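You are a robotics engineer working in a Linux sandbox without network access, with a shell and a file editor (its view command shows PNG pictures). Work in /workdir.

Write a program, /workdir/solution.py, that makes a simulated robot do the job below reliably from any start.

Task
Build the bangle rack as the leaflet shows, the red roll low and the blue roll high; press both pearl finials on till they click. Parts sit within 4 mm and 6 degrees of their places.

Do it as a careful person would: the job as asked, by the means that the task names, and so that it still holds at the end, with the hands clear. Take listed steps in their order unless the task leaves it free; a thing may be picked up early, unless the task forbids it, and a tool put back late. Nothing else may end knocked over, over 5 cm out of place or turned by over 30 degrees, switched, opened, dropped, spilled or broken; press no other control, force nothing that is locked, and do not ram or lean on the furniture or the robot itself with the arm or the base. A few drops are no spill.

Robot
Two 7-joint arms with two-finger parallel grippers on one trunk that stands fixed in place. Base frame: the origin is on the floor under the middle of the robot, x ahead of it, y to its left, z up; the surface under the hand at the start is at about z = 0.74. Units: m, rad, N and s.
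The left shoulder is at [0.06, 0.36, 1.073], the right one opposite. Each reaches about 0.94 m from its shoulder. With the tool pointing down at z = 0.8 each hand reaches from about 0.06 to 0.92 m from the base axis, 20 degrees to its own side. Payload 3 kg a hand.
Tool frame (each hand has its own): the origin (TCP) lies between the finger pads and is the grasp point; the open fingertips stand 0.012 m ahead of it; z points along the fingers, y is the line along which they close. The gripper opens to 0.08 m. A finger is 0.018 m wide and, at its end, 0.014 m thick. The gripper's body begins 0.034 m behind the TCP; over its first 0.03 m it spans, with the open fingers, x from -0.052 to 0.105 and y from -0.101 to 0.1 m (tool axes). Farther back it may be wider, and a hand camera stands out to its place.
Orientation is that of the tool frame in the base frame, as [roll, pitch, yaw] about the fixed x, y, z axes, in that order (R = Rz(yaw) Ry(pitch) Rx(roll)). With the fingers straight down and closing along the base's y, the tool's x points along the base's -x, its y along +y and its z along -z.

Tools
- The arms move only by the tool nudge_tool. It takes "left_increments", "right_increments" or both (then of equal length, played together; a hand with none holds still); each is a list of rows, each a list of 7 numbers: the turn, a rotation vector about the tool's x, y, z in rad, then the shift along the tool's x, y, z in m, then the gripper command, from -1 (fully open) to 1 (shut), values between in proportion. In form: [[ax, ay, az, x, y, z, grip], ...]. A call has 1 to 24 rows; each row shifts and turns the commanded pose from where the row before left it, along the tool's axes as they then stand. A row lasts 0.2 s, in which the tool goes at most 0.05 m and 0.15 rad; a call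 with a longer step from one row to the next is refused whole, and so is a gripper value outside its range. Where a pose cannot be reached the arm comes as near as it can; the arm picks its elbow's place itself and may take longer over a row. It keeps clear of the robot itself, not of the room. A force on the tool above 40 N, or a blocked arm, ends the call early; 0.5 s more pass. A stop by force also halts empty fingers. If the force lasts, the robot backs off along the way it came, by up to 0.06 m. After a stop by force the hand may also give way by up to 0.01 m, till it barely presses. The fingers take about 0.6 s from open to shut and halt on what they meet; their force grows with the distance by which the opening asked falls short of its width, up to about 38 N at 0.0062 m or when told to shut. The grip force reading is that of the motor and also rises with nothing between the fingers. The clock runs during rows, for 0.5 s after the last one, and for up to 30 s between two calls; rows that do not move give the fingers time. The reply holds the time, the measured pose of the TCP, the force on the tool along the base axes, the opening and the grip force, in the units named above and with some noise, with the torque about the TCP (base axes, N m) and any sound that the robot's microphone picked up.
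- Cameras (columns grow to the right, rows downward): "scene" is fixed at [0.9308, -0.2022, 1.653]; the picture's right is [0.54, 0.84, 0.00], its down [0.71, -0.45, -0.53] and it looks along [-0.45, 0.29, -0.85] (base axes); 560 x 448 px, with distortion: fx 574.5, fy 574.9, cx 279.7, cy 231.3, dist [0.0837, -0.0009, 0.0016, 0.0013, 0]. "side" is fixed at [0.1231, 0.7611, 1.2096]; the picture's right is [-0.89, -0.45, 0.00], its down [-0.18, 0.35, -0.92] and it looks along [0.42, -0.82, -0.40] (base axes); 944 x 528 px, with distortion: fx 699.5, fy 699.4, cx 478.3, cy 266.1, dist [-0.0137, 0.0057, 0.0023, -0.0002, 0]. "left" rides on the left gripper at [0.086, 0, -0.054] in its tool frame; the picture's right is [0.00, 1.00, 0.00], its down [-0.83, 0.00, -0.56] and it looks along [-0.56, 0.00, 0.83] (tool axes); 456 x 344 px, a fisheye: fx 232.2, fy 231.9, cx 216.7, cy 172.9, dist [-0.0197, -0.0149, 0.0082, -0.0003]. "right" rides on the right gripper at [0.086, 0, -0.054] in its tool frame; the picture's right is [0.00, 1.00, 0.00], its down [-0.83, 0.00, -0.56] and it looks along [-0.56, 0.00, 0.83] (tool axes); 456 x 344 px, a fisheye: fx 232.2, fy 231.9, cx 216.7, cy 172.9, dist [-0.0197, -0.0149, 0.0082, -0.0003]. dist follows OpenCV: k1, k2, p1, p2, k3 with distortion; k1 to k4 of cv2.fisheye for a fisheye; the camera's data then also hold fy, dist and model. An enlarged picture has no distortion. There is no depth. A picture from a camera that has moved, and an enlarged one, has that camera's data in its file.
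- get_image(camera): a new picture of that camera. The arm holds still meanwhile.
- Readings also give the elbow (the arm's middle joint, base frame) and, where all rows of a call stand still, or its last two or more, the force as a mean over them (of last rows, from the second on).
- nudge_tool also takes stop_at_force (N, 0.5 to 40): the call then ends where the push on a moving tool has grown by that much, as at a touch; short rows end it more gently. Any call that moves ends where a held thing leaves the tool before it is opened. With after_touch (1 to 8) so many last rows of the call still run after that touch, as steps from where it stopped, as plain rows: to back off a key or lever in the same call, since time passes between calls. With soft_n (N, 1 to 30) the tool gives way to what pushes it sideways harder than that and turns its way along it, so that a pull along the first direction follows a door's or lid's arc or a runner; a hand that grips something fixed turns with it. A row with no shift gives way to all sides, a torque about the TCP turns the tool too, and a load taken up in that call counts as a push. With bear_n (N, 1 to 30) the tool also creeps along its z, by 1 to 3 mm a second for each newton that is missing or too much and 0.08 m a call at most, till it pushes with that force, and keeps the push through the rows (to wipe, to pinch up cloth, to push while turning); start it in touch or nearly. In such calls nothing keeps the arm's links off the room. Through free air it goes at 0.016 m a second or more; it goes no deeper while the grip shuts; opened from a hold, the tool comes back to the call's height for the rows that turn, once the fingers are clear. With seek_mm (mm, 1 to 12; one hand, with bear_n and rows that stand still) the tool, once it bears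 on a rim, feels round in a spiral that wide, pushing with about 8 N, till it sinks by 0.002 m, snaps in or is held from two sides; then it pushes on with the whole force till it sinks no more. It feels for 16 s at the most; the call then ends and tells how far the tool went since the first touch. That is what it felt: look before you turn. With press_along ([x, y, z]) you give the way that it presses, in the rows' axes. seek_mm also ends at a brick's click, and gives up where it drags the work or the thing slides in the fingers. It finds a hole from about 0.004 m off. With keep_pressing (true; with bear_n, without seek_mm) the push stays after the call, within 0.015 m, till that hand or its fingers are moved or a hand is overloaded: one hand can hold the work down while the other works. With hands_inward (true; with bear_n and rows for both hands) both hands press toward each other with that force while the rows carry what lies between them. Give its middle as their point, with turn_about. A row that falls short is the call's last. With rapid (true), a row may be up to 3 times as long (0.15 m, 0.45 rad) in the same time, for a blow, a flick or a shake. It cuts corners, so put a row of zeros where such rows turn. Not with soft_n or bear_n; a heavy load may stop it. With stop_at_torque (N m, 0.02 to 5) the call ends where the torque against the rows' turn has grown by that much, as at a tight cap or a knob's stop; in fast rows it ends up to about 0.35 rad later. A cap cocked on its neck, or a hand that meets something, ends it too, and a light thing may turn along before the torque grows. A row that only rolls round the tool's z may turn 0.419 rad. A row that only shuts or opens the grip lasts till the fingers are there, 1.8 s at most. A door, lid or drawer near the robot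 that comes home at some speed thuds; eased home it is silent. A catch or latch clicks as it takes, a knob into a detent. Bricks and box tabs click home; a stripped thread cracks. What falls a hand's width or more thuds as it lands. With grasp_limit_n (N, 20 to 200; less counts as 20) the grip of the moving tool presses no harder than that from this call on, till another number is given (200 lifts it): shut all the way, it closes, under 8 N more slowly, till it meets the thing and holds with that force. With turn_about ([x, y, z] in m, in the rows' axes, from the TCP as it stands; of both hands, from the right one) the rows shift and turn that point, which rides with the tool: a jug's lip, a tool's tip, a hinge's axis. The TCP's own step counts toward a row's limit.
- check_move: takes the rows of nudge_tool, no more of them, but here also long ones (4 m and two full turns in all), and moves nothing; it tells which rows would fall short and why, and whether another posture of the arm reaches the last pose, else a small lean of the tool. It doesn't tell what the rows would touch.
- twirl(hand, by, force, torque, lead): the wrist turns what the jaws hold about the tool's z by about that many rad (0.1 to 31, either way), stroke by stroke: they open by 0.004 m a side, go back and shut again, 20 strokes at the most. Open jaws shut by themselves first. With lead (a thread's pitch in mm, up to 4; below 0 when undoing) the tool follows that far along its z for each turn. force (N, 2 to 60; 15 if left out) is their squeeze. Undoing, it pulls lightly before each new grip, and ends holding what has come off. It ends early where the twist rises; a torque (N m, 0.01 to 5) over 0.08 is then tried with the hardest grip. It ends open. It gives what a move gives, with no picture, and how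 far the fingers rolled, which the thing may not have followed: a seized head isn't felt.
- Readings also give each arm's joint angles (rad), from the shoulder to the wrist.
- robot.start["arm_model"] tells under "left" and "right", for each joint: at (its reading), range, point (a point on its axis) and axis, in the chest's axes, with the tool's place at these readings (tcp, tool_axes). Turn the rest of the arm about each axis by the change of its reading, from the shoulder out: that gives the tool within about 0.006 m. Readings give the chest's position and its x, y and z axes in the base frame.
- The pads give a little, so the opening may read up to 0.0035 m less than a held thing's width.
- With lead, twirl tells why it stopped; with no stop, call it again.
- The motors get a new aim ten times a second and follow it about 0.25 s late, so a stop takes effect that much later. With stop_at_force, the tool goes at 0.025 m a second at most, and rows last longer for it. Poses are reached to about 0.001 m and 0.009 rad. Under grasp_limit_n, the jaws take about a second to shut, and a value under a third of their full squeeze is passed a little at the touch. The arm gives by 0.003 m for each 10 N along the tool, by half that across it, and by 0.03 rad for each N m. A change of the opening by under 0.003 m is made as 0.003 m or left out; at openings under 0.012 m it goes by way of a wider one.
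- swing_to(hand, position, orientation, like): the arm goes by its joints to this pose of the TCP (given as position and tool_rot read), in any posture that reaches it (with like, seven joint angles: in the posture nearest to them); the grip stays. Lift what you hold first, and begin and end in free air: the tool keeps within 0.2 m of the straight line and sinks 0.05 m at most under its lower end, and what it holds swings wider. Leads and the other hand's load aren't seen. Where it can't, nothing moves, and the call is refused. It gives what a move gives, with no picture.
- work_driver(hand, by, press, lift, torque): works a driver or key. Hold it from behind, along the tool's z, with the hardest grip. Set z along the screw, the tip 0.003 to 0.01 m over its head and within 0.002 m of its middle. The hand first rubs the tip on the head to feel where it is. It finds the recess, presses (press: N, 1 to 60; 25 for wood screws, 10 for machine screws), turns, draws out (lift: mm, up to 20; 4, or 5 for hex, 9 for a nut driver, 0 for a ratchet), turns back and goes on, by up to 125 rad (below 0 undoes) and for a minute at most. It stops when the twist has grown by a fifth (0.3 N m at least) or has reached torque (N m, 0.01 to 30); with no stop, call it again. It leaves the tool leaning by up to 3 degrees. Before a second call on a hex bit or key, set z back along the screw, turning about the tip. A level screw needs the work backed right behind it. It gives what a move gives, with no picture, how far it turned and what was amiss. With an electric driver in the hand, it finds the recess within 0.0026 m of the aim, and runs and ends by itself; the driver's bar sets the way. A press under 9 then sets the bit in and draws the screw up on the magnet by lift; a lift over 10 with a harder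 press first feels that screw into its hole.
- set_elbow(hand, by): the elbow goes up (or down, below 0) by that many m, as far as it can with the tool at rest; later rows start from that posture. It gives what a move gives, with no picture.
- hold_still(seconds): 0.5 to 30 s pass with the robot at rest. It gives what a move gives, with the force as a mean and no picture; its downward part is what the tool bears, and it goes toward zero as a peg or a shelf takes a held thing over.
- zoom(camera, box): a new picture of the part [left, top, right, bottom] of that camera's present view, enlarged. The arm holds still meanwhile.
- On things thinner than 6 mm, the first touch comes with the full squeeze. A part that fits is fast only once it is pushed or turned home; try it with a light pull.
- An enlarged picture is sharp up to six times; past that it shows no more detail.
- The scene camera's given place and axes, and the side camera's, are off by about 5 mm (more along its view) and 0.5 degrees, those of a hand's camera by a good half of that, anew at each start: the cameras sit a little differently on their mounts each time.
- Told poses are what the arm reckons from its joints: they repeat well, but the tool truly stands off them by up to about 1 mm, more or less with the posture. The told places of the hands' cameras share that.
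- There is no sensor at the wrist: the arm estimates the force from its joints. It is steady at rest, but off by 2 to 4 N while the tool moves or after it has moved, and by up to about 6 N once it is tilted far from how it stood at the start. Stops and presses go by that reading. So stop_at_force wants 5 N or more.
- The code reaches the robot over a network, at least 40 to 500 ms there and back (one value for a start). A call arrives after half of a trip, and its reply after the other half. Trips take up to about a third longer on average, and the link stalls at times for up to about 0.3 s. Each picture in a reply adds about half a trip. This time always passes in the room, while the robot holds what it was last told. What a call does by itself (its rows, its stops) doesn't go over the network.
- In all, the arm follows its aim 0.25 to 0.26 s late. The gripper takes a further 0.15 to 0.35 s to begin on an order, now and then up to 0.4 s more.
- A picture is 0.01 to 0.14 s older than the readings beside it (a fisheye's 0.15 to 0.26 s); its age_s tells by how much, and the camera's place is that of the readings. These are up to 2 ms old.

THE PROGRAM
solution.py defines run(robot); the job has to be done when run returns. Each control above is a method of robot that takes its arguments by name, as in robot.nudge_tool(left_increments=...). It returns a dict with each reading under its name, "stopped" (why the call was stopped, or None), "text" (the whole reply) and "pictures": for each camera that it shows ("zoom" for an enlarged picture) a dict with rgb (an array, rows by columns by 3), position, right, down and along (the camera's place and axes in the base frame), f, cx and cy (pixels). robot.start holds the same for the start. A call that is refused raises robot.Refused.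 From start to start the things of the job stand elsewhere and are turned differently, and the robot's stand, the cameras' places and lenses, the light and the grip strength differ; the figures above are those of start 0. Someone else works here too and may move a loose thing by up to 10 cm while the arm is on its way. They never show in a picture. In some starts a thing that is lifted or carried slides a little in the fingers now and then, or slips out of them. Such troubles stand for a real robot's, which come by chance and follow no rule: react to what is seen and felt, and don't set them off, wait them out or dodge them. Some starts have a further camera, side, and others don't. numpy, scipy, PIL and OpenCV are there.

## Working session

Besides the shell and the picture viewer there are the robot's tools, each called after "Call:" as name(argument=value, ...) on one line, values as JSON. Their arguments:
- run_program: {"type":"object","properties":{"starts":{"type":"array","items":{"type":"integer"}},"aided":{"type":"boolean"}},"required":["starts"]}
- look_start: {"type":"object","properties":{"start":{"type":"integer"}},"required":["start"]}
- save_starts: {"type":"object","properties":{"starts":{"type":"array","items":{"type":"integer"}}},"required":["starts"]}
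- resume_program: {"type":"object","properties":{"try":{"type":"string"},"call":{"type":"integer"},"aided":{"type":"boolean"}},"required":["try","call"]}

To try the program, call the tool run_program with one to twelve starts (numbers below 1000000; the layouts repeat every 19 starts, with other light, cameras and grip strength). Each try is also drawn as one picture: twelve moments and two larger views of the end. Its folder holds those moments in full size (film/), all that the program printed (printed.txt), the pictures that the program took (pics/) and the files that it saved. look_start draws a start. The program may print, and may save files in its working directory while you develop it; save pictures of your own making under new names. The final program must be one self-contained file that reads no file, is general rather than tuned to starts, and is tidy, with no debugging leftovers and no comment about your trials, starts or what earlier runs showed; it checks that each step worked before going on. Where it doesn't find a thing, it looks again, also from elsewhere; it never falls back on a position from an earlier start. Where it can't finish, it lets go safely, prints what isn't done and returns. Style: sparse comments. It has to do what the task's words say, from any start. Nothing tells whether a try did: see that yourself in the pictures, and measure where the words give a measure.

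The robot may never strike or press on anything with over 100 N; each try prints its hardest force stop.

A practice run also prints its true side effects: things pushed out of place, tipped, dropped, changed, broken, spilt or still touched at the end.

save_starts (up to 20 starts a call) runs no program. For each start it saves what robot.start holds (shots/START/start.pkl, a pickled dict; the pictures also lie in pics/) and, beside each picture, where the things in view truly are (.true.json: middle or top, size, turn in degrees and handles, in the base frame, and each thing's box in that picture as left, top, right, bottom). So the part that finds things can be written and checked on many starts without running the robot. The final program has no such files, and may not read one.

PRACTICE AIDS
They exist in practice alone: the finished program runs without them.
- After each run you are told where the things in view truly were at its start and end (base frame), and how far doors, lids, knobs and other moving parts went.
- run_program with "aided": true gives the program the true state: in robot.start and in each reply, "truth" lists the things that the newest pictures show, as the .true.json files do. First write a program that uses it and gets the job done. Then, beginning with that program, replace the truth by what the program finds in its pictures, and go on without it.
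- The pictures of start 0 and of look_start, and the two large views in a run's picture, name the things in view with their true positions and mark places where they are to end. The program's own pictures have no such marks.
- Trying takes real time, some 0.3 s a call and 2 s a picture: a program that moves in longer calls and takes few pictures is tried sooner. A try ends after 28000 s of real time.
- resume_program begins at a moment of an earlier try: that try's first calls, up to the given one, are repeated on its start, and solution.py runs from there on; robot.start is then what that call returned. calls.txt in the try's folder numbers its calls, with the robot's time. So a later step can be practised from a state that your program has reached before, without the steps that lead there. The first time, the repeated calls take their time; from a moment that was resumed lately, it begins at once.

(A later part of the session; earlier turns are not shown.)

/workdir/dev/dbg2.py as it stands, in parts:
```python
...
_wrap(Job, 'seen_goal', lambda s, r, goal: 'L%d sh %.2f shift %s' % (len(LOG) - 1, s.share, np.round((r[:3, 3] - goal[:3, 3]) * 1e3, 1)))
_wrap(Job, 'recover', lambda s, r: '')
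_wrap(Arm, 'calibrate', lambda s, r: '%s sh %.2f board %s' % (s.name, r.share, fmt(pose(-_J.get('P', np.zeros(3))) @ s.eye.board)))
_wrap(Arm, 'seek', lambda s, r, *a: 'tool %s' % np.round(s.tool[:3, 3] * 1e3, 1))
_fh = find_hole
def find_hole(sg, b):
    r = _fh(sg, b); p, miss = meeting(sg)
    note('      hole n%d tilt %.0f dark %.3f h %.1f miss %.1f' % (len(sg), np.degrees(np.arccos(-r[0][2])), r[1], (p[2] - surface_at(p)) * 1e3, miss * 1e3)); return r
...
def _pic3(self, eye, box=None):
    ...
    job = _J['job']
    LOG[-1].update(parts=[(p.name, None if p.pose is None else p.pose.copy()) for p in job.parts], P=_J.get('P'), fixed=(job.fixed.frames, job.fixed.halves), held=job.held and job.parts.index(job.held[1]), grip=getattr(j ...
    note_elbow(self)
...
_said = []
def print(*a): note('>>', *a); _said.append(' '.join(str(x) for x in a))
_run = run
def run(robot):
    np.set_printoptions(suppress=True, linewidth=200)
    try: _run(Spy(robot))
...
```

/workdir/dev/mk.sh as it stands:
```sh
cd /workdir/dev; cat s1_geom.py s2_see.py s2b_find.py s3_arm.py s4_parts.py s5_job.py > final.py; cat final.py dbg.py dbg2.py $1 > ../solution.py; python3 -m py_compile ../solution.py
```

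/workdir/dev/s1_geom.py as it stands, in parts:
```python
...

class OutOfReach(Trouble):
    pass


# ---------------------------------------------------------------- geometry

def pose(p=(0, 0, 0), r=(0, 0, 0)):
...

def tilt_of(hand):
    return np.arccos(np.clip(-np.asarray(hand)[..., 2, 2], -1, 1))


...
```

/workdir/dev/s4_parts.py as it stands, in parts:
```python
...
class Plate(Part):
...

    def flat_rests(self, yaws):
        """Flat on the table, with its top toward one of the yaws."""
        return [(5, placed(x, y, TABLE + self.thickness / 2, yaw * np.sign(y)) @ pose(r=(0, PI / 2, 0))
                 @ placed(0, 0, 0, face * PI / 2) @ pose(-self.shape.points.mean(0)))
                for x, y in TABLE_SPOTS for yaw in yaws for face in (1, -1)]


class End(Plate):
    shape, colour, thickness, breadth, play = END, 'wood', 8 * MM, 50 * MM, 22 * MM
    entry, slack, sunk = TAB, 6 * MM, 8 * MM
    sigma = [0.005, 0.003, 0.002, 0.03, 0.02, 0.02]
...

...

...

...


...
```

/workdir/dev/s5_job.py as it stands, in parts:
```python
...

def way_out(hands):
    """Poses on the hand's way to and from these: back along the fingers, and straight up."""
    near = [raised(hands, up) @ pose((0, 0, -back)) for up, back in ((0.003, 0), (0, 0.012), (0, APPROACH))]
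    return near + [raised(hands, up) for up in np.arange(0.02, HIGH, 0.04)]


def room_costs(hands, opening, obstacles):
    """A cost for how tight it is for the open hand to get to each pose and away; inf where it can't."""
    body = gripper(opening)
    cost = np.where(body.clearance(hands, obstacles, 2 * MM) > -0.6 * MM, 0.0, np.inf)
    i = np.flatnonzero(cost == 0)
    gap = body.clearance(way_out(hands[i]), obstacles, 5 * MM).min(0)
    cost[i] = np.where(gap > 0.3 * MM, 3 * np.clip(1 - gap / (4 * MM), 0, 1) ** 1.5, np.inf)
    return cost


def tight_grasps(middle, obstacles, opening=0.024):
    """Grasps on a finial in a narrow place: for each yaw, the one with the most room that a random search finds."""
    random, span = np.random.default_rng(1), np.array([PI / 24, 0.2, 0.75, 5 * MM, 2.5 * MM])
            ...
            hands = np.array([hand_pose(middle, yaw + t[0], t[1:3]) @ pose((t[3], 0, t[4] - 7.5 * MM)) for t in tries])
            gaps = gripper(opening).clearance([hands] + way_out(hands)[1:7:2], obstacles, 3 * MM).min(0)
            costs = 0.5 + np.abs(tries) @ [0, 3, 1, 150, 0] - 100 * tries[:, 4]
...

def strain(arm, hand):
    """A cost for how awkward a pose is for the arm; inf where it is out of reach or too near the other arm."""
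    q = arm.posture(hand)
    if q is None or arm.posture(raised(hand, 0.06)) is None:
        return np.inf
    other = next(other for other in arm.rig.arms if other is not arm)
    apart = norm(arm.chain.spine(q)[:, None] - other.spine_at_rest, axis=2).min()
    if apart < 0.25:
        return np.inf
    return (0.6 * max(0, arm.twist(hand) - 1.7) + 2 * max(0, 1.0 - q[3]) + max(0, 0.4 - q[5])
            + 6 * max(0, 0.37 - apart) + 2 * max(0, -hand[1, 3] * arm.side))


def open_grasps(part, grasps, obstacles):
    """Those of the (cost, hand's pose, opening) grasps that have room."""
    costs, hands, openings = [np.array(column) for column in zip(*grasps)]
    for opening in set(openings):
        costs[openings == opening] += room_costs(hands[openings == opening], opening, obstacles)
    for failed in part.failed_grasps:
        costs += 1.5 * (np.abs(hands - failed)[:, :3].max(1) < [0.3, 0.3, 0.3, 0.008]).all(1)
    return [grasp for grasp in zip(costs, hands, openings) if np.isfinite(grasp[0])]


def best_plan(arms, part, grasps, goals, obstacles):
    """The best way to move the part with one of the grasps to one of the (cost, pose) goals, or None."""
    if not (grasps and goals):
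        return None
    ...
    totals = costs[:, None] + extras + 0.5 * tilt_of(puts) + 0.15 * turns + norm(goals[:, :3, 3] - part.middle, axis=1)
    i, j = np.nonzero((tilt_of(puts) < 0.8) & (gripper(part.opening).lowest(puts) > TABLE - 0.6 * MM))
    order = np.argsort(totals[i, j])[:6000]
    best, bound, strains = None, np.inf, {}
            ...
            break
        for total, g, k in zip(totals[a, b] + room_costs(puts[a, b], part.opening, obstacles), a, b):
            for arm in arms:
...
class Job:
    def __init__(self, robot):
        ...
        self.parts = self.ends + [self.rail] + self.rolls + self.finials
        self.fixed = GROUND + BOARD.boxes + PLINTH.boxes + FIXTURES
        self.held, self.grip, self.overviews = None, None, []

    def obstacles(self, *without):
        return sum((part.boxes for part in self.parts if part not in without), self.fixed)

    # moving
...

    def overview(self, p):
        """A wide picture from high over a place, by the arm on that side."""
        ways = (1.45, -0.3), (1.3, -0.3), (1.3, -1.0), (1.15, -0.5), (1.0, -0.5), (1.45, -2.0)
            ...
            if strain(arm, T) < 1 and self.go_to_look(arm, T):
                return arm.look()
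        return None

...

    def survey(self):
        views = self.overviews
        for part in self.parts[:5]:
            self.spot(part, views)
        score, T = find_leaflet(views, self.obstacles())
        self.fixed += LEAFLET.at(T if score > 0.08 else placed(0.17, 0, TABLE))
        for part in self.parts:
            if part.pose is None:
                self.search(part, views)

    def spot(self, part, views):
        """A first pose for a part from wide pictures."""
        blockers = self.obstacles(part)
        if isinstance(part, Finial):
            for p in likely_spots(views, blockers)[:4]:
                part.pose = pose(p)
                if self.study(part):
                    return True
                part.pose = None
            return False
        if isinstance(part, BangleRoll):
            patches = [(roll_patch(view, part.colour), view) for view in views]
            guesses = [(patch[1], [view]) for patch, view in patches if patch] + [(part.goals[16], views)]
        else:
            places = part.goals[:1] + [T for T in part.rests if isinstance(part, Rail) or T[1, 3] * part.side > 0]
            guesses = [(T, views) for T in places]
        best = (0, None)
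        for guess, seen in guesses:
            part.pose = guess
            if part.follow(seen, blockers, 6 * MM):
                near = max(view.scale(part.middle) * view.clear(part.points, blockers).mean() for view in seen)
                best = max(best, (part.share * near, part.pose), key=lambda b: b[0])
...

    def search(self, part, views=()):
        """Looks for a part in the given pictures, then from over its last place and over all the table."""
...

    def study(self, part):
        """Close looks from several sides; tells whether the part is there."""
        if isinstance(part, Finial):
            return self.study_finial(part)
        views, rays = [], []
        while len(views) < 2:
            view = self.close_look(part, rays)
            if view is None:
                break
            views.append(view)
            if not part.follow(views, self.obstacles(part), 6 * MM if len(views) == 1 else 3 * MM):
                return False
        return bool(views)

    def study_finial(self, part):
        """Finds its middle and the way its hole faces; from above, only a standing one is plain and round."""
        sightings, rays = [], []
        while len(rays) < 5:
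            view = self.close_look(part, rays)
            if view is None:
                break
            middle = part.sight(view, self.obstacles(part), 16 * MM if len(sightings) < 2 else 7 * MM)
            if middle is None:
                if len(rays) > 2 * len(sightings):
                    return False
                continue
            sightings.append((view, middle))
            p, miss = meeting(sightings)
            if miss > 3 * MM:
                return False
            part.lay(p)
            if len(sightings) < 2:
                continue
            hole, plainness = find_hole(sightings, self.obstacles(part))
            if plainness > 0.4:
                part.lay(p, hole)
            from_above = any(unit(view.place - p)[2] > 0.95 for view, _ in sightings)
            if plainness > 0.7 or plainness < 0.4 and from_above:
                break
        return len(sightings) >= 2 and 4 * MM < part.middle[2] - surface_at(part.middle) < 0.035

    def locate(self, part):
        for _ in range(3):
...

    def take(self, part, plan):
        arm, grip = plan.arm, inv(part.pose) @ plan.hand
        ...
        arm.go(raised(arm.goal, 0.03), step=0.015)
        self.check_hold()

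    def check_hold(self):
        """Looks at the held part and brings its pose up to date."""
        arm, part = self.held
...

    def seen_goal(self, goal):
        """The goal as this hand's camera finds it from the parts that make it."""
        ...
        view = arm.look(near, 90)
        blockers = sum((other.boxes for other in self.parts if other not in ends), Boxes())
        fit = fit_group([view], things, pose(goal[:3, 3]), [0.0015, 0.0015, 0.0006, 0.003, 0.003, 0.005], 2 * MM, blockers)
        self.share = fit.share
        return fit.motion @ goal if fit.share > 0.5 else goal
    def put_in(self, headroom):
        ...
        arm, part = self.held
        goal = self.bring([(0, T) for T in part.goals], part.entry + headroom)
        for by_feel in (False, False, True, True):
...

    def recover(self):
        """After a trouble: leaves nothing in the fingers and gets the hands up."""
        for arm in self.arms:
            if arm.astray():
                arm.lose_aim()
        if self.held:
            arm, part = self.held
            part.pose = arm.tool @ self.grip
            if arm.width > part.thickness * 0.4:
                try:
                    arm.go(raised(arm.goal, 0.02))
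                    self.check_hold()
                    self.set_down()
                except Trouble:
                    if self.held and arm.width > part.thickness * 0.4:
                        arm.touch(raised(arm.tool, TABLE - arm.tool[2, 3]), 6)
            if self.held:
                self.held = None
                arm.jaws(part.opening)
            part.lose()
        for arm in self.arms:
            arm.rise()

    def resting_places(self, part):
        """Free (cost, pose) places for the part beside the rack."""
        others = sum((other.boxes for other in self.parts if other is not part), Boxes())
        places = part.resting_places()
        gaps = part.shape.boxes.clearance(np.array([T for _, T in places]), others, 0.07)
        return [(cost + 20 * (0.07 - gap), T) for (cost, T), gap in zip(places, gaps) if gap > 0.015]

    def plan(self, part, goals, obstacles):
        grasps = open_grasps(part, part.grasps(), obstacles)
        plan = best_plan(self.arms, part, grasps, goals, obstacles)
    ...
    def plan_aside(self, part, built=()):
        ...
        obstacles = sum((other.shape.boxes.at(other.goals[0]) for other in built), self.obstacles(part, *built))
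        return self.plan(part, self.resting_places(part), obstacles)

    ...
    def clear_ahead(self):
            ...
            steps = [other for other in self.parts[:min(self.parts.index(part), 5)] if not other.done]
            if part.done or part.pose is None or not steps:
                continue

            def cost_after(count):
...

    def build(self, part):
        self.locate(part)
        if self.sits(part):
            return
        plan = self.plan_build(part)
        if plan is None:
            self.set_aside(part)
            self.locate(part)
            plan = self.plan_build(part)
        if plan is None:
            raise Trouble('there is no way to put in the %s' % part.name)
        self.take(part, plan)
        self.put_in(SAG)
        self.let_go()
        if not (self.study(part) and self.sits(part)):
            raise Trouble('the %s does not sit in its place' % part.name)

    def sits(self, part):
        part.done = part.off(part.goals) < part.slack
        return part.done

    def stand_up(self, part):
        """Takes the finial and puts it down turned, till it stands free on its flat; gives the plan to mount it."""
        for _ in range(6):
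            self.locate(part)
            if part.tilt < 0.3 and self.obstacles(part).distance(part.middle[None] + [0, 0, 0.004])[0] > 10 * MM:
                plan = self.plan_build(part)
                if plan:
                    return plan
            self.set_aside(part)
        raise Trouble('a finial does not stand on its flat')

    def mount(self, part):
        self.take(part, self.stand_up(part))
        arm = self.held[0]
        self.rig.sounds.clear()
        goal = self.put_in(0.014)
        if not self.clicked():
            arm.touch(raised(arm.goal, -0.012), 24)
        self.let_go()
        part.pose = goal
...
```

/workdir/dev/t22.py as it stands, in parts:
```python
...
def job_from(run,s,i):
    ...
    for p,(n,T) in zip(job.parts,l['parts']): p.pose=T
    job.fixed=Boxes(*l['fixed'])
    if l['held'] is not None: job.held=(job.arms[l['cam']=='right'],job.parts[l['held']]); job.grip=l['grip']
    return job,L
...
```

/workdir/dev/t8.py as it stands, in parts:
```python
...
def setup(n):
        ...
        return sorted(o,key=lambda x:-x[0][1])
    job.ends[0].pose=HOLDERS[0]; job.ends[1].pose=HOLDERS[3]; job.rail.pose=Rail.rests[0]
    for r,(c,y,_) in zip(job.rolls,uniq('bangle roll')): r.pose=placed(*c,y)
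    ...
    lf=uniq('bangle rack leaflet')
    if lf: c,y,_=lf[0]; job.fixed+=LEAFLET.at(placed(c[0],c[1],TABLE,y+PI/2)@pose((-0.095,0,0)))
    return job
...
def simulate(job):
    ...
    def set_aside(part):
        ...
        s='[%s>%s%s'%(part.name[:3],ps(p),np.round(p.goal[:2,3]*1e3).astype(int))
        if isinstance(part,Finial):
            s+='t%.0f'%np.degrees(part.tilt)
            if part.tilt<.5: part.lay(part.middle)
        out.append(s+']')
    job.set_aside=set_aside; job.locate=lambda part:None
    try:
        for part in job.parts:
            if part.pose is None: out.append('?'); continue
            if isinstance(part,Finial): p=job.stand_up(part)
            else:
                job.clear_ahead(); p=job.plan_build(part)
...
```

```bash
cd /workdir/dev; python3 - <<'EOF'
from ed import *
f='s4_parts.py'
between(f,'    def flat_rests','class End','''    def flat_rests(self, yaws):
        """Flat on the table with its top toward one of the yaws, or overturned so far that it falls flat."""
        middle = pose(-self.shape.points.mean(0))
        lays = [(cost, pose(r=(0, tilt, 0)) @ placed(0, 0, 0, face * PI / 2) @ middle)
                for cost, tilt in ((5, PI / 2), (8, PI - 0.5)) for face in (1, -1)]
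        return [(cost, placed(x, y, TABLE - self.shape.boxes.lowest(T), yaw * np.sign(y)) @ T)
                for x, y in TABLE_SPOTS for yaw in yaws for cost, T in lays]


''')
f='s5_job.py'
between(f,'def tilt_of','def tight_grasps','''def way_out(hands):
    """Poses on the hand's way to and from these: back along the fingers, and straight up."""
    steps = [(0, 0.012), (0, APPROACH), (0.003, 0), (0.04, APPROACH), (0.1, APPROACH)]
    return [raised(hands, up) @ pose((0, 0, -back)) for up, back in steps + [(up, 0) for up in np.arange(0.02, HIGH, 0.04)]]


def room_costs(hands, openings, obstacles):
    """A cost for how tight it is for the open hand to get to each pose and away; inf where it can't."""
    costs = np.full(len(hands), np.inf)
    for opening in set(openings):
        body, i = gripper(opening), np.flatnonzero(openings == opening)
        i = i[body.clearance(hands[i], obstacles, 2 * MM) > -0.6 * MM]
        gap = body.clearance(way_out(hands[i]), obstacles, 5 * MM).min(0)
        costs[i] = np.where(gap > 0.3 * MM, 3 * np.clip(1 - gap / (4 * MM), 0, 1) ** 1.5, np.inf)
    return costs


''')
sub(f,"gaps = gripper(opening).clearance([hands] + way_out(hands)[1:7:2], obstacles, 3 * MM).min(0)",
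"ways = [hands, hands @ pose((0, 0, -0.012)), raised(hands, 0.02), raised(hands, 0.1)]\n            gaps = gripper(opening).clearance(ways, obstacles, 3 * MM).min(0)")
between(f,'def strain','def best_plan','''def strain(arm, hand):
    """A cost for how awkward a pose is for the arm; inf where it is out of reach or too near the other arm."""
    q = arm.posture(hand)
    above = None if q is None else arm.posture(raised(hand, max(0.06, HIGH - hand[2, 3])))
    if above is None:
        return np.inf
    other = next(other for other in arm.rig.arms if other is not arm)
    apart = min(norm(arm.chain.spine(joints)[:, None] - other.spine_at_rest, axis=2).min() for joints in (q, above))
    if apart < 0.245:
        return np.inf
    return (0.6 * max(0, arm.twist(hand) - 1.7) + 2 * max(0, 1.0 - q[3]) + max(0, 0.4 - q[5])
            + 6 * max(0, 0.33 - apart) + 2 * max(0, -hand[1, 3] * arm.side))


def open_grasps(part, grasps, obstacles):
    """Those of the (cost, hand's pose, opening) grasps that have room."""
    if not grasps:
        return []
    costs, hands, openings = [np.array(column) for column in zip(*grasps)]
    costs = costs + room_costs(hands, openings, obstacles)
    for failed in part.failed_grasps:
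        costs += 1.5 * (np.abs(hands - failed)[:, :3].max(1) < [0.3, 0.3, 0.3, 0.008]).all(1)
    return [grasp for grasp in zip(costs, hands, openings) if np.isfinite(grasp[0])]


''')
sub(f,"""    i, j = np.nonzero((tilt_of(puts) < 0.8) & (gripper(part.opening).lowest(puts) > TABLE - 0.6 * MM))
""","""    releases = part.width_in(hands) + part.play
    i, j = np.nonzero((tilt_of(puts) < part.most_tilt) & (gripper(releases.min()).lowest(puts) > TABLE - 0.6 * MM))
""")
sub(f,"room_costs(puts[a, b], part.opening, obstacles)","room_costs(puts[a, b], releases[a], obstacles)")
sub(f,"""        self.fixed = GROUND + BOARD.boxes + PLINTH.boxes + FIXTURES
        self.held, self.grip, self.overviews = None, None, []

    def obstacles(self, *without):
        return sum((part.boxes for part in self.parts if part not in without), self.fixed)
""","""        self.leaflet = LEAFLET.at(placed(0.17, 0, TABLE))
        self.held, self.grip, self.overviews = None, None, []

    def others(self, *without):
        return sum((part.boxes for part in self.parts if part not in without), Boxes())

    def obstacles(self, *without):
        return self.others(*without) + self.leaflet + FIXTURES + PLINTH.boxes + BOARD.boxes + GROUND
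""")
sub(f,'''    def overview(self, p):
        """A wide picture from high over a place, by the arm on that side."""''','''    def overview(self, p, points=None):
        """A picture from high over a place, by the arm on that side; a wide one unless points are given."""''')
sub(f,"                return arm.look()\n","                return arm.look(points)\n")
between(f,'    def survey','    def search','''    def survey(self):
        views = self.overviews
        for end in self.ends:
            end.pose = end.homes[0]
        for part in self.parts[:3]:
            self.spot(part, views)
        score, T = find_leaflet(views, self.others())
        if score > 0.08:
            self.leaflet = LEAFLET.at(T)
        for part in self.parts:
            if part.pose is None:
                self.search(part, views)

    def make_out(self, part, views, guesses, least):
        clutter = self.others(part) + FIXTURES
        alike = self.leaflet + clutter if isinstance(part, End) else self.leaflet
        return part.make_out(views, guesses, self.obstacles(part), clutter, alike, least)

    def spot(self, part, views):
        """A first pose for a part from wide pictures."""
        part.pose = None
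        if not isinstance(part, Finial):
            return self.make_out(part, views, part.goals[:1] + part.homes, 0.35 if part in self.rolls else 0.5)
        for p in likely_spots(views, self.obstacles(part))[:4]:
            part.pose = pose(p)
            if self.study(part):
                return True
        part.pose = None
        return False

''')
between(f,'    def study(self','    def locate','''    def study(self, part):
        """Close looks from several sides, till two agree; tells whether the part is there."""
        if isinstance(part, Finial):
            return self.study_finial(part)
        views, rays = [], []
        while len(views) < 4:
            view, before = self.close_look(part, rays), part.pose
            if view is None:
                break
            views.append(view)
            if not self.make_out(part, views[-2:], [before], 0.5):
                return False
            if len(views) > 1 and part.off([before]) < 8 * MM:
                break
        return bool(views)

    def study_finial(self, part):
        """Finds its middle and the way its hole faces; from above, only a standing one is plain and round."""
        sightings, rays, blockers = [], [], self.obstacles(part)
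        part.hunch = np.zeros(3)
        while len(rays) < 5:
            view = self.close_look(part, rays)
            if view is None:
                break
            middle = find_ball(view, part.middle, 16 * MM if len(sightings) < 2 else 7 * MM, blockers)
            if middle is None:
                if len(rays) > 2 * len(sightings):
                    return False
                continue
            sightings.append((view, middle))
            p, miss = meeting(sightings)
            if miss > 3 * MM:
                return False
            part.lay(p)
            if len(sightings) < 2:
                continue
            hole, plainness = find_hole(sightings, blockers)
            part.hunch = hole * (plainness > 0.12)
            if plainness > 0.33:
                part.lay(p, hole)
            from_above = any(unit(view.place - p)[2] > 0.95 for view, _ in sightings)
            if plainness > 1 or plainness < 0.12 and from_above or len(sightings) > 3 and not 0.25 < plainness < 0.6:
                break
        if len(sightings) < 2 or any(f.pose is not None and part.off([f.pose]) < 12 * MM for f in self.finials if f is not part):
            return False
        return part.middle[2] - surface_at(part.middle) > 4 * MM and blockers.distance(part.middle[None])[0] < 14 * MM

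''')
between(f,'    def take(self','    def seen_goal','''    def confirm(self, arm, part):
        """A last look before the grasp. It is passed over where it has failed once at a place that closer looks upheld."""
        before, middle = part.pose, part.middle
        view = arm.look(middle + (part.points - middle) * 1.1, 60)
        if part.follow(view, self.obstacles(part), 4 * MM) and part.off([before]) < 5 * MM:
            return
        part.pose = before
        if norm(part.missed_at - middle) > 4 * MM:
            part.missed_at = middle
            raise Trouble('the %s is not seen where it lay' % part.name)

    def take(self, part, plan):
        arm, grip, back = plan.arm, inv(part.pose) @ plan.hand, pose((0, 0, -APPROACH))
        part.failed_grasps.append(plan.hand)
        self.travel(arm, raised(plan.hand @ back, 0.015))
        arm.jaws(plan.opening)
        self.confirm(arm, part)
        hand = part.pose @ grip
        arm.go(hand @ back)
        if arm.touch(hand, 7) and norm(arm.tool[:3, 3] - hand[:3, 3]) > 2.5 * MM:
            arm.go(hand @ back)
            raise Trouble('the fingers met something on the way to the %s' % part.name)
        if not -4.5 * MM < arm.jaws(0) - part.width_in(hand) < 1.5 * MM:
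            arm.jaws(plan.opening)
            arm.go(hand @ back)
            raise Trouble('the fingers did not close on the %s' % part.name)
        part.failed_grasps.pop()
        self.held, self.grip = (arm, part), inv(arm.tool) @ part.pose
        self.grip[1, 3] -= (inv(arm.tool) @ hand)[1, 3]
        arm.go(raised(arm.goal, 0.03), step=0.015)
        self.check_hold()

    def check_hold(self):
        """Looks at the held part and brings its pose up to date."""
        arm, part = self.held
        part.pose = arm.tool @ self.grip
        least = 0.5 * part.width_in(arm.tool)
        if arm.width > least:
            near = part.points[norm(part.points - arm.camera_at(arm.tool)[:3, 3], axis=1) < 0.125]
            view = arm.look(near if len(near) else part.points, 90)
            part.pose = arm.tool @ self.grip
            if part.in_hand(view, arm.tool, self.obstacles(part)):
                self.grip = inv(arm.tool) @ part.pose
        if arm.width < least:
            raise Trouble('the %s slipped out of the fingers' % part.name)

    def bring(self, choices, height):
        """Carries the held part over the best (cost, pose) goal of the first choice that it can, and gives that pose."""
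        arm, part = self.held
        part.pose = arm.tool @ self.grip
        for goals in choices:
            plan = best_plan([arm], part, [(0.0, arm.tool, 0.0)], goals, self.obstacles(part))
            if plan:
                vias = way_round(part.middle, plan.goal[:3, 3]) if isinstance(part, Finial) else []
                self.carry(arm, part, raised(plan.goal @ inv(self.grip), height), vias)
                return plan.goal
        raise Trouble('the %s cannot be put down as it is held' % part.name)

    def let_go(self):
        arm, part = self.held
        part.pose = arm.tool @ self.grip
        self.held = None
        arm.jaws(part.width_in(arm.tool) + part.play)
        arm.go(arm.goal @ pose((0, 0, -APPROACH)), step=0.015)

    def set_down(self):
        """At a resting place, or just over one if the fingers stand out too far, or else on the table as it is held."""
        arm, part = self.held
        places = self.free(part, part.resting_places())
        lowest = min(gripper(0.08).lowest(arm.tool), part.shape.boxes.lowest(part.pose))
        as_held = pose((*-part.middle[:2], MM - lowest)) @ part.pose
        choices = [[(cost, raised(T, up)) for cost, T in places] for up in (0, 3 * MM, 6 * MM)]
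        choices.append(self.free(part, [(0, placed(x, y, TABLE, yaw) @ as_held) for x, y in TABLE_SPOTS for yaw in YAWS]))
        goal = self.bring(choices, 0.005 + (0.005 if isinstance(part, Finial) else SAG))
        self.check_hold()
        arm.touch(raised(goal @ inv(self.grip), -0.002), 5)
        self.let_go()

''')
sub(f,"""        blockers = sum((other.boxes for other in self.parts if other not in ends), Boxes())
        fit = fit_group([view], things, pose(goal[:3, 3]), [0.0015, 0.0015, 0.0006, 0.003, 0.003, 0.005], 2 * MM, blockers)
""","""        sigma = [0.0015, 0.0015, 0.0006, 0.003, 0.003, 0.005]
        fit = fit_group([view], things, pose(goal[:3, 3]), sigma, 2 * MM, self.others(*ends))
""")
sub(f,"goal = self.bring([(0, T) for T in part.goals], part.entry + headroom)","goal = self.bring([[(0, T) for T in part.goals]], part.entry + headroom)")
sub(f,"""            self.check_hold()
            if part.middle[2] - apply(seen, part.shape.points)[:, 2].mean() < 4 * MM:
                return seen
""","""            self.check_hold()
            if part.middle[2] - apply(seen, part.shape.points)[:, 2].mean() < part.sunk or self.clicked():
                return
""")
between(f,'    def recover','    def plan(self','''    def recover(self):
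        """After a trouble: leaves nothing in the fingers and gets the hands up."""
        for arm in self.arms:
            if arm.astray():
                arm.lose_aim()
        if self.held:
            arm, part = self.held
            part.pose = arm.tool @ self.grip
            if arm.width > part.thickness / 2:
                try:
                    arm.go(raised(arm.goal, 0.02))
                    self.check_hold()
                    self.set_down()
                except Trouble:
                    if self.held and arm.width > part.thickness / 2:
                        arm.touch(raised(arm.tool, TABLE - arm.tool[2, 3]), 6)
            if self.held:
                self.held = None
                arm.jaws(arm.width + 0.02)
                part.lose()
        for arm in self.arms:
            arm.rise()

    def free(self, part, places):
        """Those of the (cost, pose) places that no loose part is near."""
        built = [other for other in self.parts if other.done]
        poses = np.array([T for _, T in places])
        gaps = part.shape.boxes.clearance(poses, self.others(part, *built), 0.07)
        gaps[part.shape.boxes.clearance(poses, self.others(part) + self.leaflet) < -MM] = 0
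        return [(cost + 20 * (0.07 - gap), T) for (cost, T), gap in zip(places, gaps) if gap > 0.015]

''')
sub(f,"self.plan(part, self.resting_places(part), obstacles)","self.plan(part, self.free(part, part.resting_places()), obstacles)")
sub(f,"""        if isinstance(part, Finial):
            part.goals = self.free_pegs()
        return self.plan(""","""        return self.plan(""")
sub(f,"""            if part.done or part.pose is None or not steps:
                continue
""","""            if part.done or not steps:
                continue
            if part.pose is None:
                self.locate(part)
""")
between(f,'    def build(self','XXXX' and None,'''    def build(self, part):
        for _ in range(5):
            self.locate(part)
            if self.sits(part):
                return
            plan = self.plan_build(part)
            if plan is None:
                self.set_aside(part)
                continue
            self.take(part, plan)
            self.put_in(SAG)
            self.let_go()
        raise Trouble('the %s does not get into its place' % part.name)

    def sits(self, part):
        part.done = part.off(part.goals) < part.slack
        return part.done

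    def mount(self, part):
        """Turns a finial till it stands free on its flat, sets it on a peg and presses it till it clicks."""
        part.goals, forces = self.free_pegs(), [34, 25]
        for _ in range(9):
            self.locate(part)
            self.rig.sounds.clear()
            stands = part.tilt < 0.3 and self.obstacles(part).distance(part.middle[None] + [0, 0, 0.004])[0] > 10 * MM
            plan = self.plan_build(part) if stands else None
            if plan:
                self.take(part, plan)
                self.put_in(0.014)
                if not self.clicked():
                    plan.arm.push(raised(plan.arm.goal, -0.012), 24)
                self.let_go()
            elif part.tilt > 0.3 or part.off(part.goals) > part.slack:
                self.set_aside(part)
            elif forces:
                self.press_on(part, forces.pop())
            else:
                print('a finial is pressed on its peg, but no click was heard')
                break
            if self.clicked():
                break
        else:
            raise Trouble('a finial does not get onto its peg')
        part.pose, part.done = min(part.goals, key=lambda T: part.off([T])), True
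        self.rig.sounds.clear()

    def press_on(self, part, force):
        peg = min(part.goals, key=lambda T: part.off([T]))[:3, 3]
        tops = [hand_pose(peg + [0, 0, PEARL_R + TIP], yaw) for yaw in YAWS[::3]]
        arm, top = min(product(self.arms, tops), key=lambda option: strain(*option) + option[0].parked)
        self.travel(arm, raised(top, 0.02))
        arm.jaws(0)
        arm.push(raised(top, -0.014), force)
        arm.go(raised(top, 0.02))

    def clicked(self):
        return any(word in sound for sound in self.rig.sounds for word in ('snap', 'click'))

    def inspect(self):
        """Looks the rack over, more closely where in doubt, and marks the parts that have left their places."""
        view = self.overview((0.03, 0), np.concatenate([part.points for part in self.parts]) * [1.15, 1.15, 1])
        for part in self.parts:
            before = part.pose
            if not (view and part.follow(view, self.obstacles(part), 3 * MM) and self.sits(part)):
                part.pose = before
                part.done = self.study(part) and self.sits(part)

    def attempt(self, step, tries):
        for count in range(1, tries + 1):
            try:
                if count > 1:
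                    self.recover()
                return step()
            except MISHAPS as trouble:
                print('trouble:', trouble)
        raise Trouble('gave up after %d tries' % tries)

    def complete(self, parts):
        for part in parts:
            if isinstance(part, Finial):
                self.attempt(lambda: self.mount(part), 6)
            else:
                self.attempt(self.clear_ahead, 4)
                self.attempt(lambda: self.build(part), 6)
            print('done:', part.name)

    def run(self):
        self.attempt(self.find_board, 2)
        for arm in self.arms:
            self.attempt(lambda: self.calibrate(arm), 3)
        self.attempt(self.survey, 3)
        self.complete(self.parts)
        self.attempt(self.inspect, 2)
        self.complete([part for part in self.parts[2:] if not part.done])


def run(robot):
    job = Job(robot)
    for step in [job.run, job.recover] + [arm.park for arm in job.arms]:
        try:
            step()
        except MISHAPS as trouble:
            print('stopped:', trouble)
    missing = [part.name for part in job.parts if not part.done]
    print('not done: ' + ', '.join(missing) if missing else 'the rack is built')
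''')
sub('s1_geom.py','''class OutOfReach(Trouble):
    pass
''','''class OutOfReach(Trouble):
    pass


MISHAPS = Trouble, ArithmeticError, ValueError, cv2.error
''')
# debug
f='dbg2.py'
sub(f,"fixed=(job.fixed.frames, job.fixed.halves)","fixed=(job.obstacles(*job.parts).frames, job.obstacles(*job.parts).halves), leaflet=(job.leaflet.frames, job.leaflet.halves), done=[p.done for p in job.parts]")
sub(f,"def print(*a): note('>>', *a); _said","def print(*a):\n    note('>>', *a)\n    if len(a) > 1 and isinstance(a[1], Exception) and not isinstance(a[1], Trouble): note(''.join(_tb.format_exception(a[1])))\n    _said")
sub(f,"_wrap(Job, 'recover', lambda s, r: '')","_wrap(Job, 'recover', lambda s, r: '')\n_wrap(Job, 'inspect', lambda s, r: str([p.done for p in s.parts]))\n_wrap(Job, 'confirm', lambda s, r, arm, part: _p(part))\n_wrap(Job, 'press_on', lambda s, r, *a: '')\n_wrap(Job, 'bring', lambda s, r, *a: fmt(r))\n_wrap(Arm, 'push', lambda s, r, T, f: '%s tool %s F %s' % (r, np.round(s.tool[:3, 3] * 1e3, 1), s.force) if f > 10 else None)")
sub('t22.py',"    job.fixed=Boxes(*l['fixed'])\n","    job.leaflet=Boxes(*l['leaflet']) if 'leaflet' in l else Boxes(l['fixed'][0][-2:],l['fixed'][1][-2:])\n    for p,d in zip(job.parts,l.get('done',[])): p.done=d\n")
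f='t8.py'
sub(f,"Rail.rests[0]","Rail.homes[0]"); sub(f,"job.fixed+=LEAFLET","job.leaflet=LEAFLET")
sub(f,"            if isinstance(part,Finial): p=job.stand_up(part)\n","""            if isinstance(part,Finial):
                part.goals=job.free_pegs()
                for _ in range(8):
                    stands = part.tilt < 0.3 and job.obstacles(part).distance(part.middle[None] + [0, 0, 0.004])[0] > 10 * MM
                    p=job.plan_build(part) if stands else None
                    if p: break
                    job.set_aside(part)
""")
EOF
sh mk.sh; (python3 t8.py 0 1 2 3 4 5 6 7 8 > o1.txt 2>&1 &  python3 t8.py 9 10 11 12 13 14 15 16 17 18 > o2.txt 2>&1; wait); cat o1.txt o2.txt
```

```text
0 lef:L0.4 rig:R0.8 tie:R0.6 red:L1.0 blu:R0.6 fin:R2.3 fin:L0.5 18.1
1 lef:L0.4 rig:R0.8 tie:R0.6 red:L1.1 blu:R0.8 fin:L0.2 [fin>L1.2[-60 190]t11] fin:L0.7 13.7
2 lef:L0.4 rig:R0.9 tie:L0.7 red:L1.1 blu:R0.8 [fin>L7.9[-30 350]t78] [fin>L1.3[-30 350]t21] fin:L0.7 fin:R0.6 10.8
3 lef:L0.2 rig:R1.0 tie:L0.6 red:L1.0 blu:R0.9 fin:L0.4 fin:R0.4 10.2
4 lef:L0.6 rig:R0.8 tie:R0.8 red:L1.1 blu:R0.6 fin:L0.9 fin:R1.1 33.4
5 [fin>R0.7[ -95 -225]t0] lef:L0.4 rig:R0.9 tie:L0.7 red:L1.0 blu:R0.6 fin:L0.5 fin:R0.6 20.7
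6 lef:L0.2 rig:R0.8 tie:R0.6 red:L0.9 blu:R0.3 fin:L0.6 [fin>R8.9[ -30 -350]t120] [fin>R6.2[ -30 -350]t78] [fin>R1.3[ -30 -350]t21] fin:R0.5 16.9
7 lef:L0.5 rig:R0.8 tie:R0.7 red:L1.2 blu:R0.8 fin:R0.6 fin:R0.7 14.5
8 lef:L0.2 rig:R0.9 tie:R0.6 red:L1.2 blu:R0.5 fin:L0.3 fin:R0.2 7.1
9 lef:L0.4 rig:R0.8 tie:R0.6 red:L0.9 blu:R0.8 fin:R0.5 fin:R0.7 12.3
10 lef:L0.2 rig:R0.9 tie:L0.6 red:L0.7 blu:R0.7 fin:L0.5 fin:R0.4 12.8
11 lef:L0.4 rig:R0.9 tie:L0.7 red:L2.1 blu:R0.3 [fin>L8.1[-30 350]t120] [fin>L6.2[-30 350]t78] [fin>L1.2[-30 350]t21] fin:L0.7 fin:R0.5 16.8
12 [fin>L0.6[ 50 390]t0] lef:L0.6 rig:R0.8 tie:R0.8 red:L2.1 blu:R1.7 fin:L0.6 [fin>L7.6[-30 350]t78] [fin>L1.2[-30 350]t21] fin:L1.0 24.7
13 lef:L0.2 rig:R0.9 tie:L0.6 red:L0.9 blu:R0.6 fin:R0.7 fin:R0.6 8.4
14 lef:L0.2 rig:R1.0 tie:L0.6 red:L1.0 blu:R0.6 fin:L0.4 fin:R0.6 10.5
15 lef:L0.2 rig:R0.9 [fin>R1.9[  50 -390]t0] tie:L0.6 red:L1.1 blu:R0.4 [fin>L6.3[ 50 390]t78] [fin>L1.0[ 50 390]t11] fin:L0.4 fin:R0.3 22.6
16 lef:L0.4 rig:R0.8 tie:R0.6 red:L1.0 blu:R0.7 fin:L0.9 [fin>L3.6[ 20 235]t0] fin:L0.6 18.3
17 [fin>R0.7[  20 -235]t0] lef:L0.2 rig:R0.8 tie:L0.6 red:L1.2 blu:R0.7 TROUBLE no room finial 24.4
18 lef:L0.5 rig:R0.8 tie:R0.7 red:L1.2 blu:R0.7 fin:L0.5 [fin>L11.1[ 50 390]t143] [fin>L6.5[ 50 390]t78] [fin>L1.0[ 50 390]t11] fin:L0.8 14.2
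```

```bash
cd /workdir/dev; cat > t29.py <<'EOF'
from t8 import *
job=setup(17)
for f in job.finials: print(fmt(f.pose))
for f in job.finials:
    for n in range(6):
        p=job.plan_aside(f,job.parts[:n]); print(n,ps(p),p and np.round(p.arm.coordinates(p.hand)*[1e3,1e3,1e3,1,1,1],2))
EOF
python3 t29.py; grep -n "finial" ../runs/016_start17/notes.txt | head -20 | cut -c1-170
```

```text
[149.   88.   -4.5] [   -0.    -0. -3142.]
[122.  -33.    7.5] [   0.    0. 3142.]
0 NONE None
1 NONE None
2 NONE None
3 NONE None
4 NONE None
5 NONE None
0 R0.7 [122.   -33.    13.3    0.52   0.     0.  ]
1 R0.7 [122.   -33.    13.3    0.52   0.     0.  ]
2 L2.0 [120.   -33.16  15.71   0.14  -0.01   0.03]
3 L2.0 [120.   -33.16  15.71   0.14  -0.01   0.03]
4 L2.0 [120.   -33.16  15.71   0.14  -0.01   0.03]
5 NONE None
11:#72 t104 study_finial True finial L18 sh 1.00 est [121.5 -32.5   8.5] err [-0.5  0.5  0.5] yaw 151.0 tilt 0 hole 0.0
12:#72 t104 spot True finial L18 sh 1.00 est [121.5 -32.5   8.5] err [-0.5  0.5  0.5] yaw 151.0 tilt 0
14:#82 t124 study_finial True finial L20 sh 1.00 est [147.7  88.   -2.9] err [-1.3 -0.   0.1] yaw -157.0 tilt 15 hole 0.0
15:#82 t124 spot True finial L20 sh 1.00 est [147.7  88.   -2.9] err [-1.3 -0.   0.1] yaw -157.0 tilt 15
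17:#90 t141 study_finial True finial L22 sh 1.00 est [121.5 -32.4   8. ] err [-0.5  0.6 -0. ] yaw 151.0 tilt 0 hole 0.0
18:#90 take finial right c0.81 hand [121.5 -32.4  13.3   1.3   0.    0. ] w0.034 to [  20. -235.] t0
19:#102 t158 check_hold finial L24 sh 1.00 est [122.1 -32.2  37.9] err [ 0.1  0.8 -0.1] yaw 150.0 tilt 1 tool [122.1 -32.6  43.5] F [ 0.2 -0.6 -1.7] w 0.0164 grip [-0.5  
20:#105 t165 check_hold finial L25 sh 1.00 est [  20.1 -235.3   17.9] err [ 0.1 -0.3 -0.1] yaw 150.0 tilt 1 tool [  20.2 -235.6   23.4] F [-0.7 -0.6 -1.6] w 0.0164 grip [
23:#116 t178 study_finial True finial L27 sh 1.00 est [  20.4 -234.9    7.1] err [ 1.4  1.1 -0.9] yaw 150.0 tilt 0 hole 0.0
25:#126 t200 study_finial True finial L29 sh 1.00 est [147.8  88.2  -2.6] err [-1.2  0.2  0.4] yaw -157.0 tilt 15 hole 0.0
26:#126 take finial left c2.93 hand [150.4  88.1   4.7   0.    0.    0. ] w0.024 to [ 50. 390.] t0
27:>> trouble: the finial is no longer where it lay
87:#384 t586 study_finial True finial L82 sh 1.00 est [  20.5 -235.3    8.3] err [1.5 0.7 0.3] yaw 150.0 tilt 0 hole 0.0
88:#384 take finial right c0.24 hand [  20.5 -235.3   13.3    2.4    0.     0. ] w0.034 to [ 60. -75.] t0
89:#394 t599 check_hold finial L84 sh 1.00 est [  19.4 -235.6   37.1] err [ 0.4  0.4 -0.9] yaw 150.0 tilt 0 tool [  20.6 -236.6   43.1] F [-0.1  0.8 -1.1] w 0.0164 grip [
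90:#397 t604 check_hold finial L85 sh 1.00 est [ 59.6 -74.7 166.7] err [-0.4  0.3 -0.3] yaw 150.0 tilt 0 tool [ 60.6 -75.5 172.5] F [ 0.1  0.2 -1. ] w 0.0164 grip [-1.2  
93:#403 t610 check_hold finial L87 sh 1.00 est [ 59.3 -73.8 145.9] err [ 0.3  0.2 -0.1] yaw 150.0 tilt 0 tool [ 60.2 -74.5 151.7] F [0.  0.4 0.1] w 0.0164 grip [-1.2  0.2
96:>> done: finial
98:#422 t641 study_finial True finial L91 sh 1.00 est [149.   88.2  -2.9] err [0.  0.2 0.1] yaw -157.0 tilt 13 hole 0.0
99:#422 t641 spot True finial L91 sh 1.00 est [149.   88.2  -2.9] err [0.  0.2 0.1] yaw -157.0 tilt 13
```

```bash
cd /workdir/dev; cat > t29.py <<'EOF'
from t22 import *
from t8 import ps
job,L=job_from('016',17,29)
f=job.finials[1]; print(fmt(f.pose)); print(job.leaflet.frames[1])
for z in (-2.6,-4.5):
  f.pose[2,3]=z*1e-3
  for n in range(6):
        p=job.plan_aside(f,job.parts[:n]); print(n,ps(p),p and np.round(p.arm.coordinates(p.hand)*[1e3,1e3,1e3,1,1,1],2))
ob=job.obstacles(f)
g=tight_grasps(f.middle,ob); H=np.array([x[1] for x in g])
print(np.round(gripper(0.024).clearance([H]+way_out(H),ob,5e-3).T*1e3,1))
sheet([view_of(L[i]).rgb for i in (13,15,28,29,30)],3,size=400)
EOF
python3 t29.py
```

```text
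[147.5  88.1  -4.7] [0. 0. 0.]
[[ 0.99862953 -0.05233596  0.          0.29429072]
 [ 0.05233596  0.99862953  0.          0.0352336 ]
 [ 0.          0.          1.         -0.01      ]
 [ 0.          0.          0.          1.        ]]
0 L3.2 [150.03  88.01   4.71   0.     0.01   0.01]
1 NONE None
2 NONE None
3 NONE None
4 NONE None
5 NONE None
0 L2.3 [150.49  88.1    1.3    0.     0.     0.  ]
1 NONE None
2 NONE None
3 NONE None
4 NONE None
5 NONE None
[[  0.9   2.5   5.    0.9   5.    5.    4.3   5.    5.    5.    5.    5. ]
 [ -2.3  -1.8  -1.9  -2.3  -1.7   5.   -1.7  -1.6   2.3   5.    5.    5. ]
 [ -9.5  -5.    1.5  -9.5   1.5   5.   -9.3  -8.8  -4.7   5.    5.    5. ]
 [-11.6  -9.5  -2.  -11.1  -1.8   5.   -9.6  -9.6   5.    5.    5.    5. ]
 [ -8.9  -0.6   5.   -7.2   5.    5.    0.5   0.7   5.    5.    5.    5. ]
 [-10.4  -1.8   5.   -8.3   5.    5.    1.6   5.    5.    5.    5.    5. ]
 [-12.6  -4.7   5.  -10.9   5.    5.   -1.    5.    5.    5.    5.    5. ]
 [-10.7  -1.9   5.   -8.3   5.    5.    1.5   5.    5.    5.    5.    5. ]
 [-11.6  -3.5   5.   -9.7   5.    5.    0.2   5.    5.    5.    5.    5. ]
 [ -9.9  -1.2   4.3  -7.5   5.    5.    2.4   5.    5.    5.    5.    5. ]
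 [ -7.6  -4.3  -0.5  -6.9   5.    5.   -3.    5.    5.    5.    5.    5. ]
 [ -5.6  -4.7  -7.9  -4.9   0.6   5.   -2.2   4.9   5.    5.    5.    5. ]
 [ -8.8  -8.7 -10.7  -7.2  -4.5   5.   -7.3  -1.3   5.    5.    5.    5. ]
 [-15.4 -15.9 -17.5 -15.1 -15.3   5.  -15.4 -13.6  -7.    5.    5.    5. ]
 [-12.8  -6.7  -5.1 -12.7   2.5   5.  -12.7  -8.2   4.3   5.    5.    5. ]
 [ -6.2   0.5   5.   -6.    5.    5.   -5.9  -2.5   5.    5.    5.    5. ]
 [-10.7  -2.5   3.9  -8.2   4.1   5.   -6.8  -6.4   5.    5.    5.    5. ]
 [-10.5  -9.9  -6.1  -9.9   2.9   5.   -9.6   3.6   5.    5.    5.    5. ]
 [-12.   -3.6   3.7 -10.    5.    5.   -0.1   5.    5.    5.    5.    5. ]
 [ -9.9  -9.4  -7.8  -9.   -0.6   5.   -6.2  -3.3  -2.    5.    5.    5. ]
 [-12.8 -12.5 -14.3 -11.5 -10.6   5.  -11.6 -11.7 -11.9   5.    5.    5. ]
 [-12.8  -9.   -4.9 -12.5  -1.4   5.  -12.4  -5.7   5.    5.    5.    5. ]
 [ -7.2  -1.4   5.   -7.2   5.    5.    2.1   2.2   5.    5.    5.    5. ]
 [  0.1   1.8   5.    0.1   5.    5.    3.    5.    5.    5.    5.    5. ]]
```

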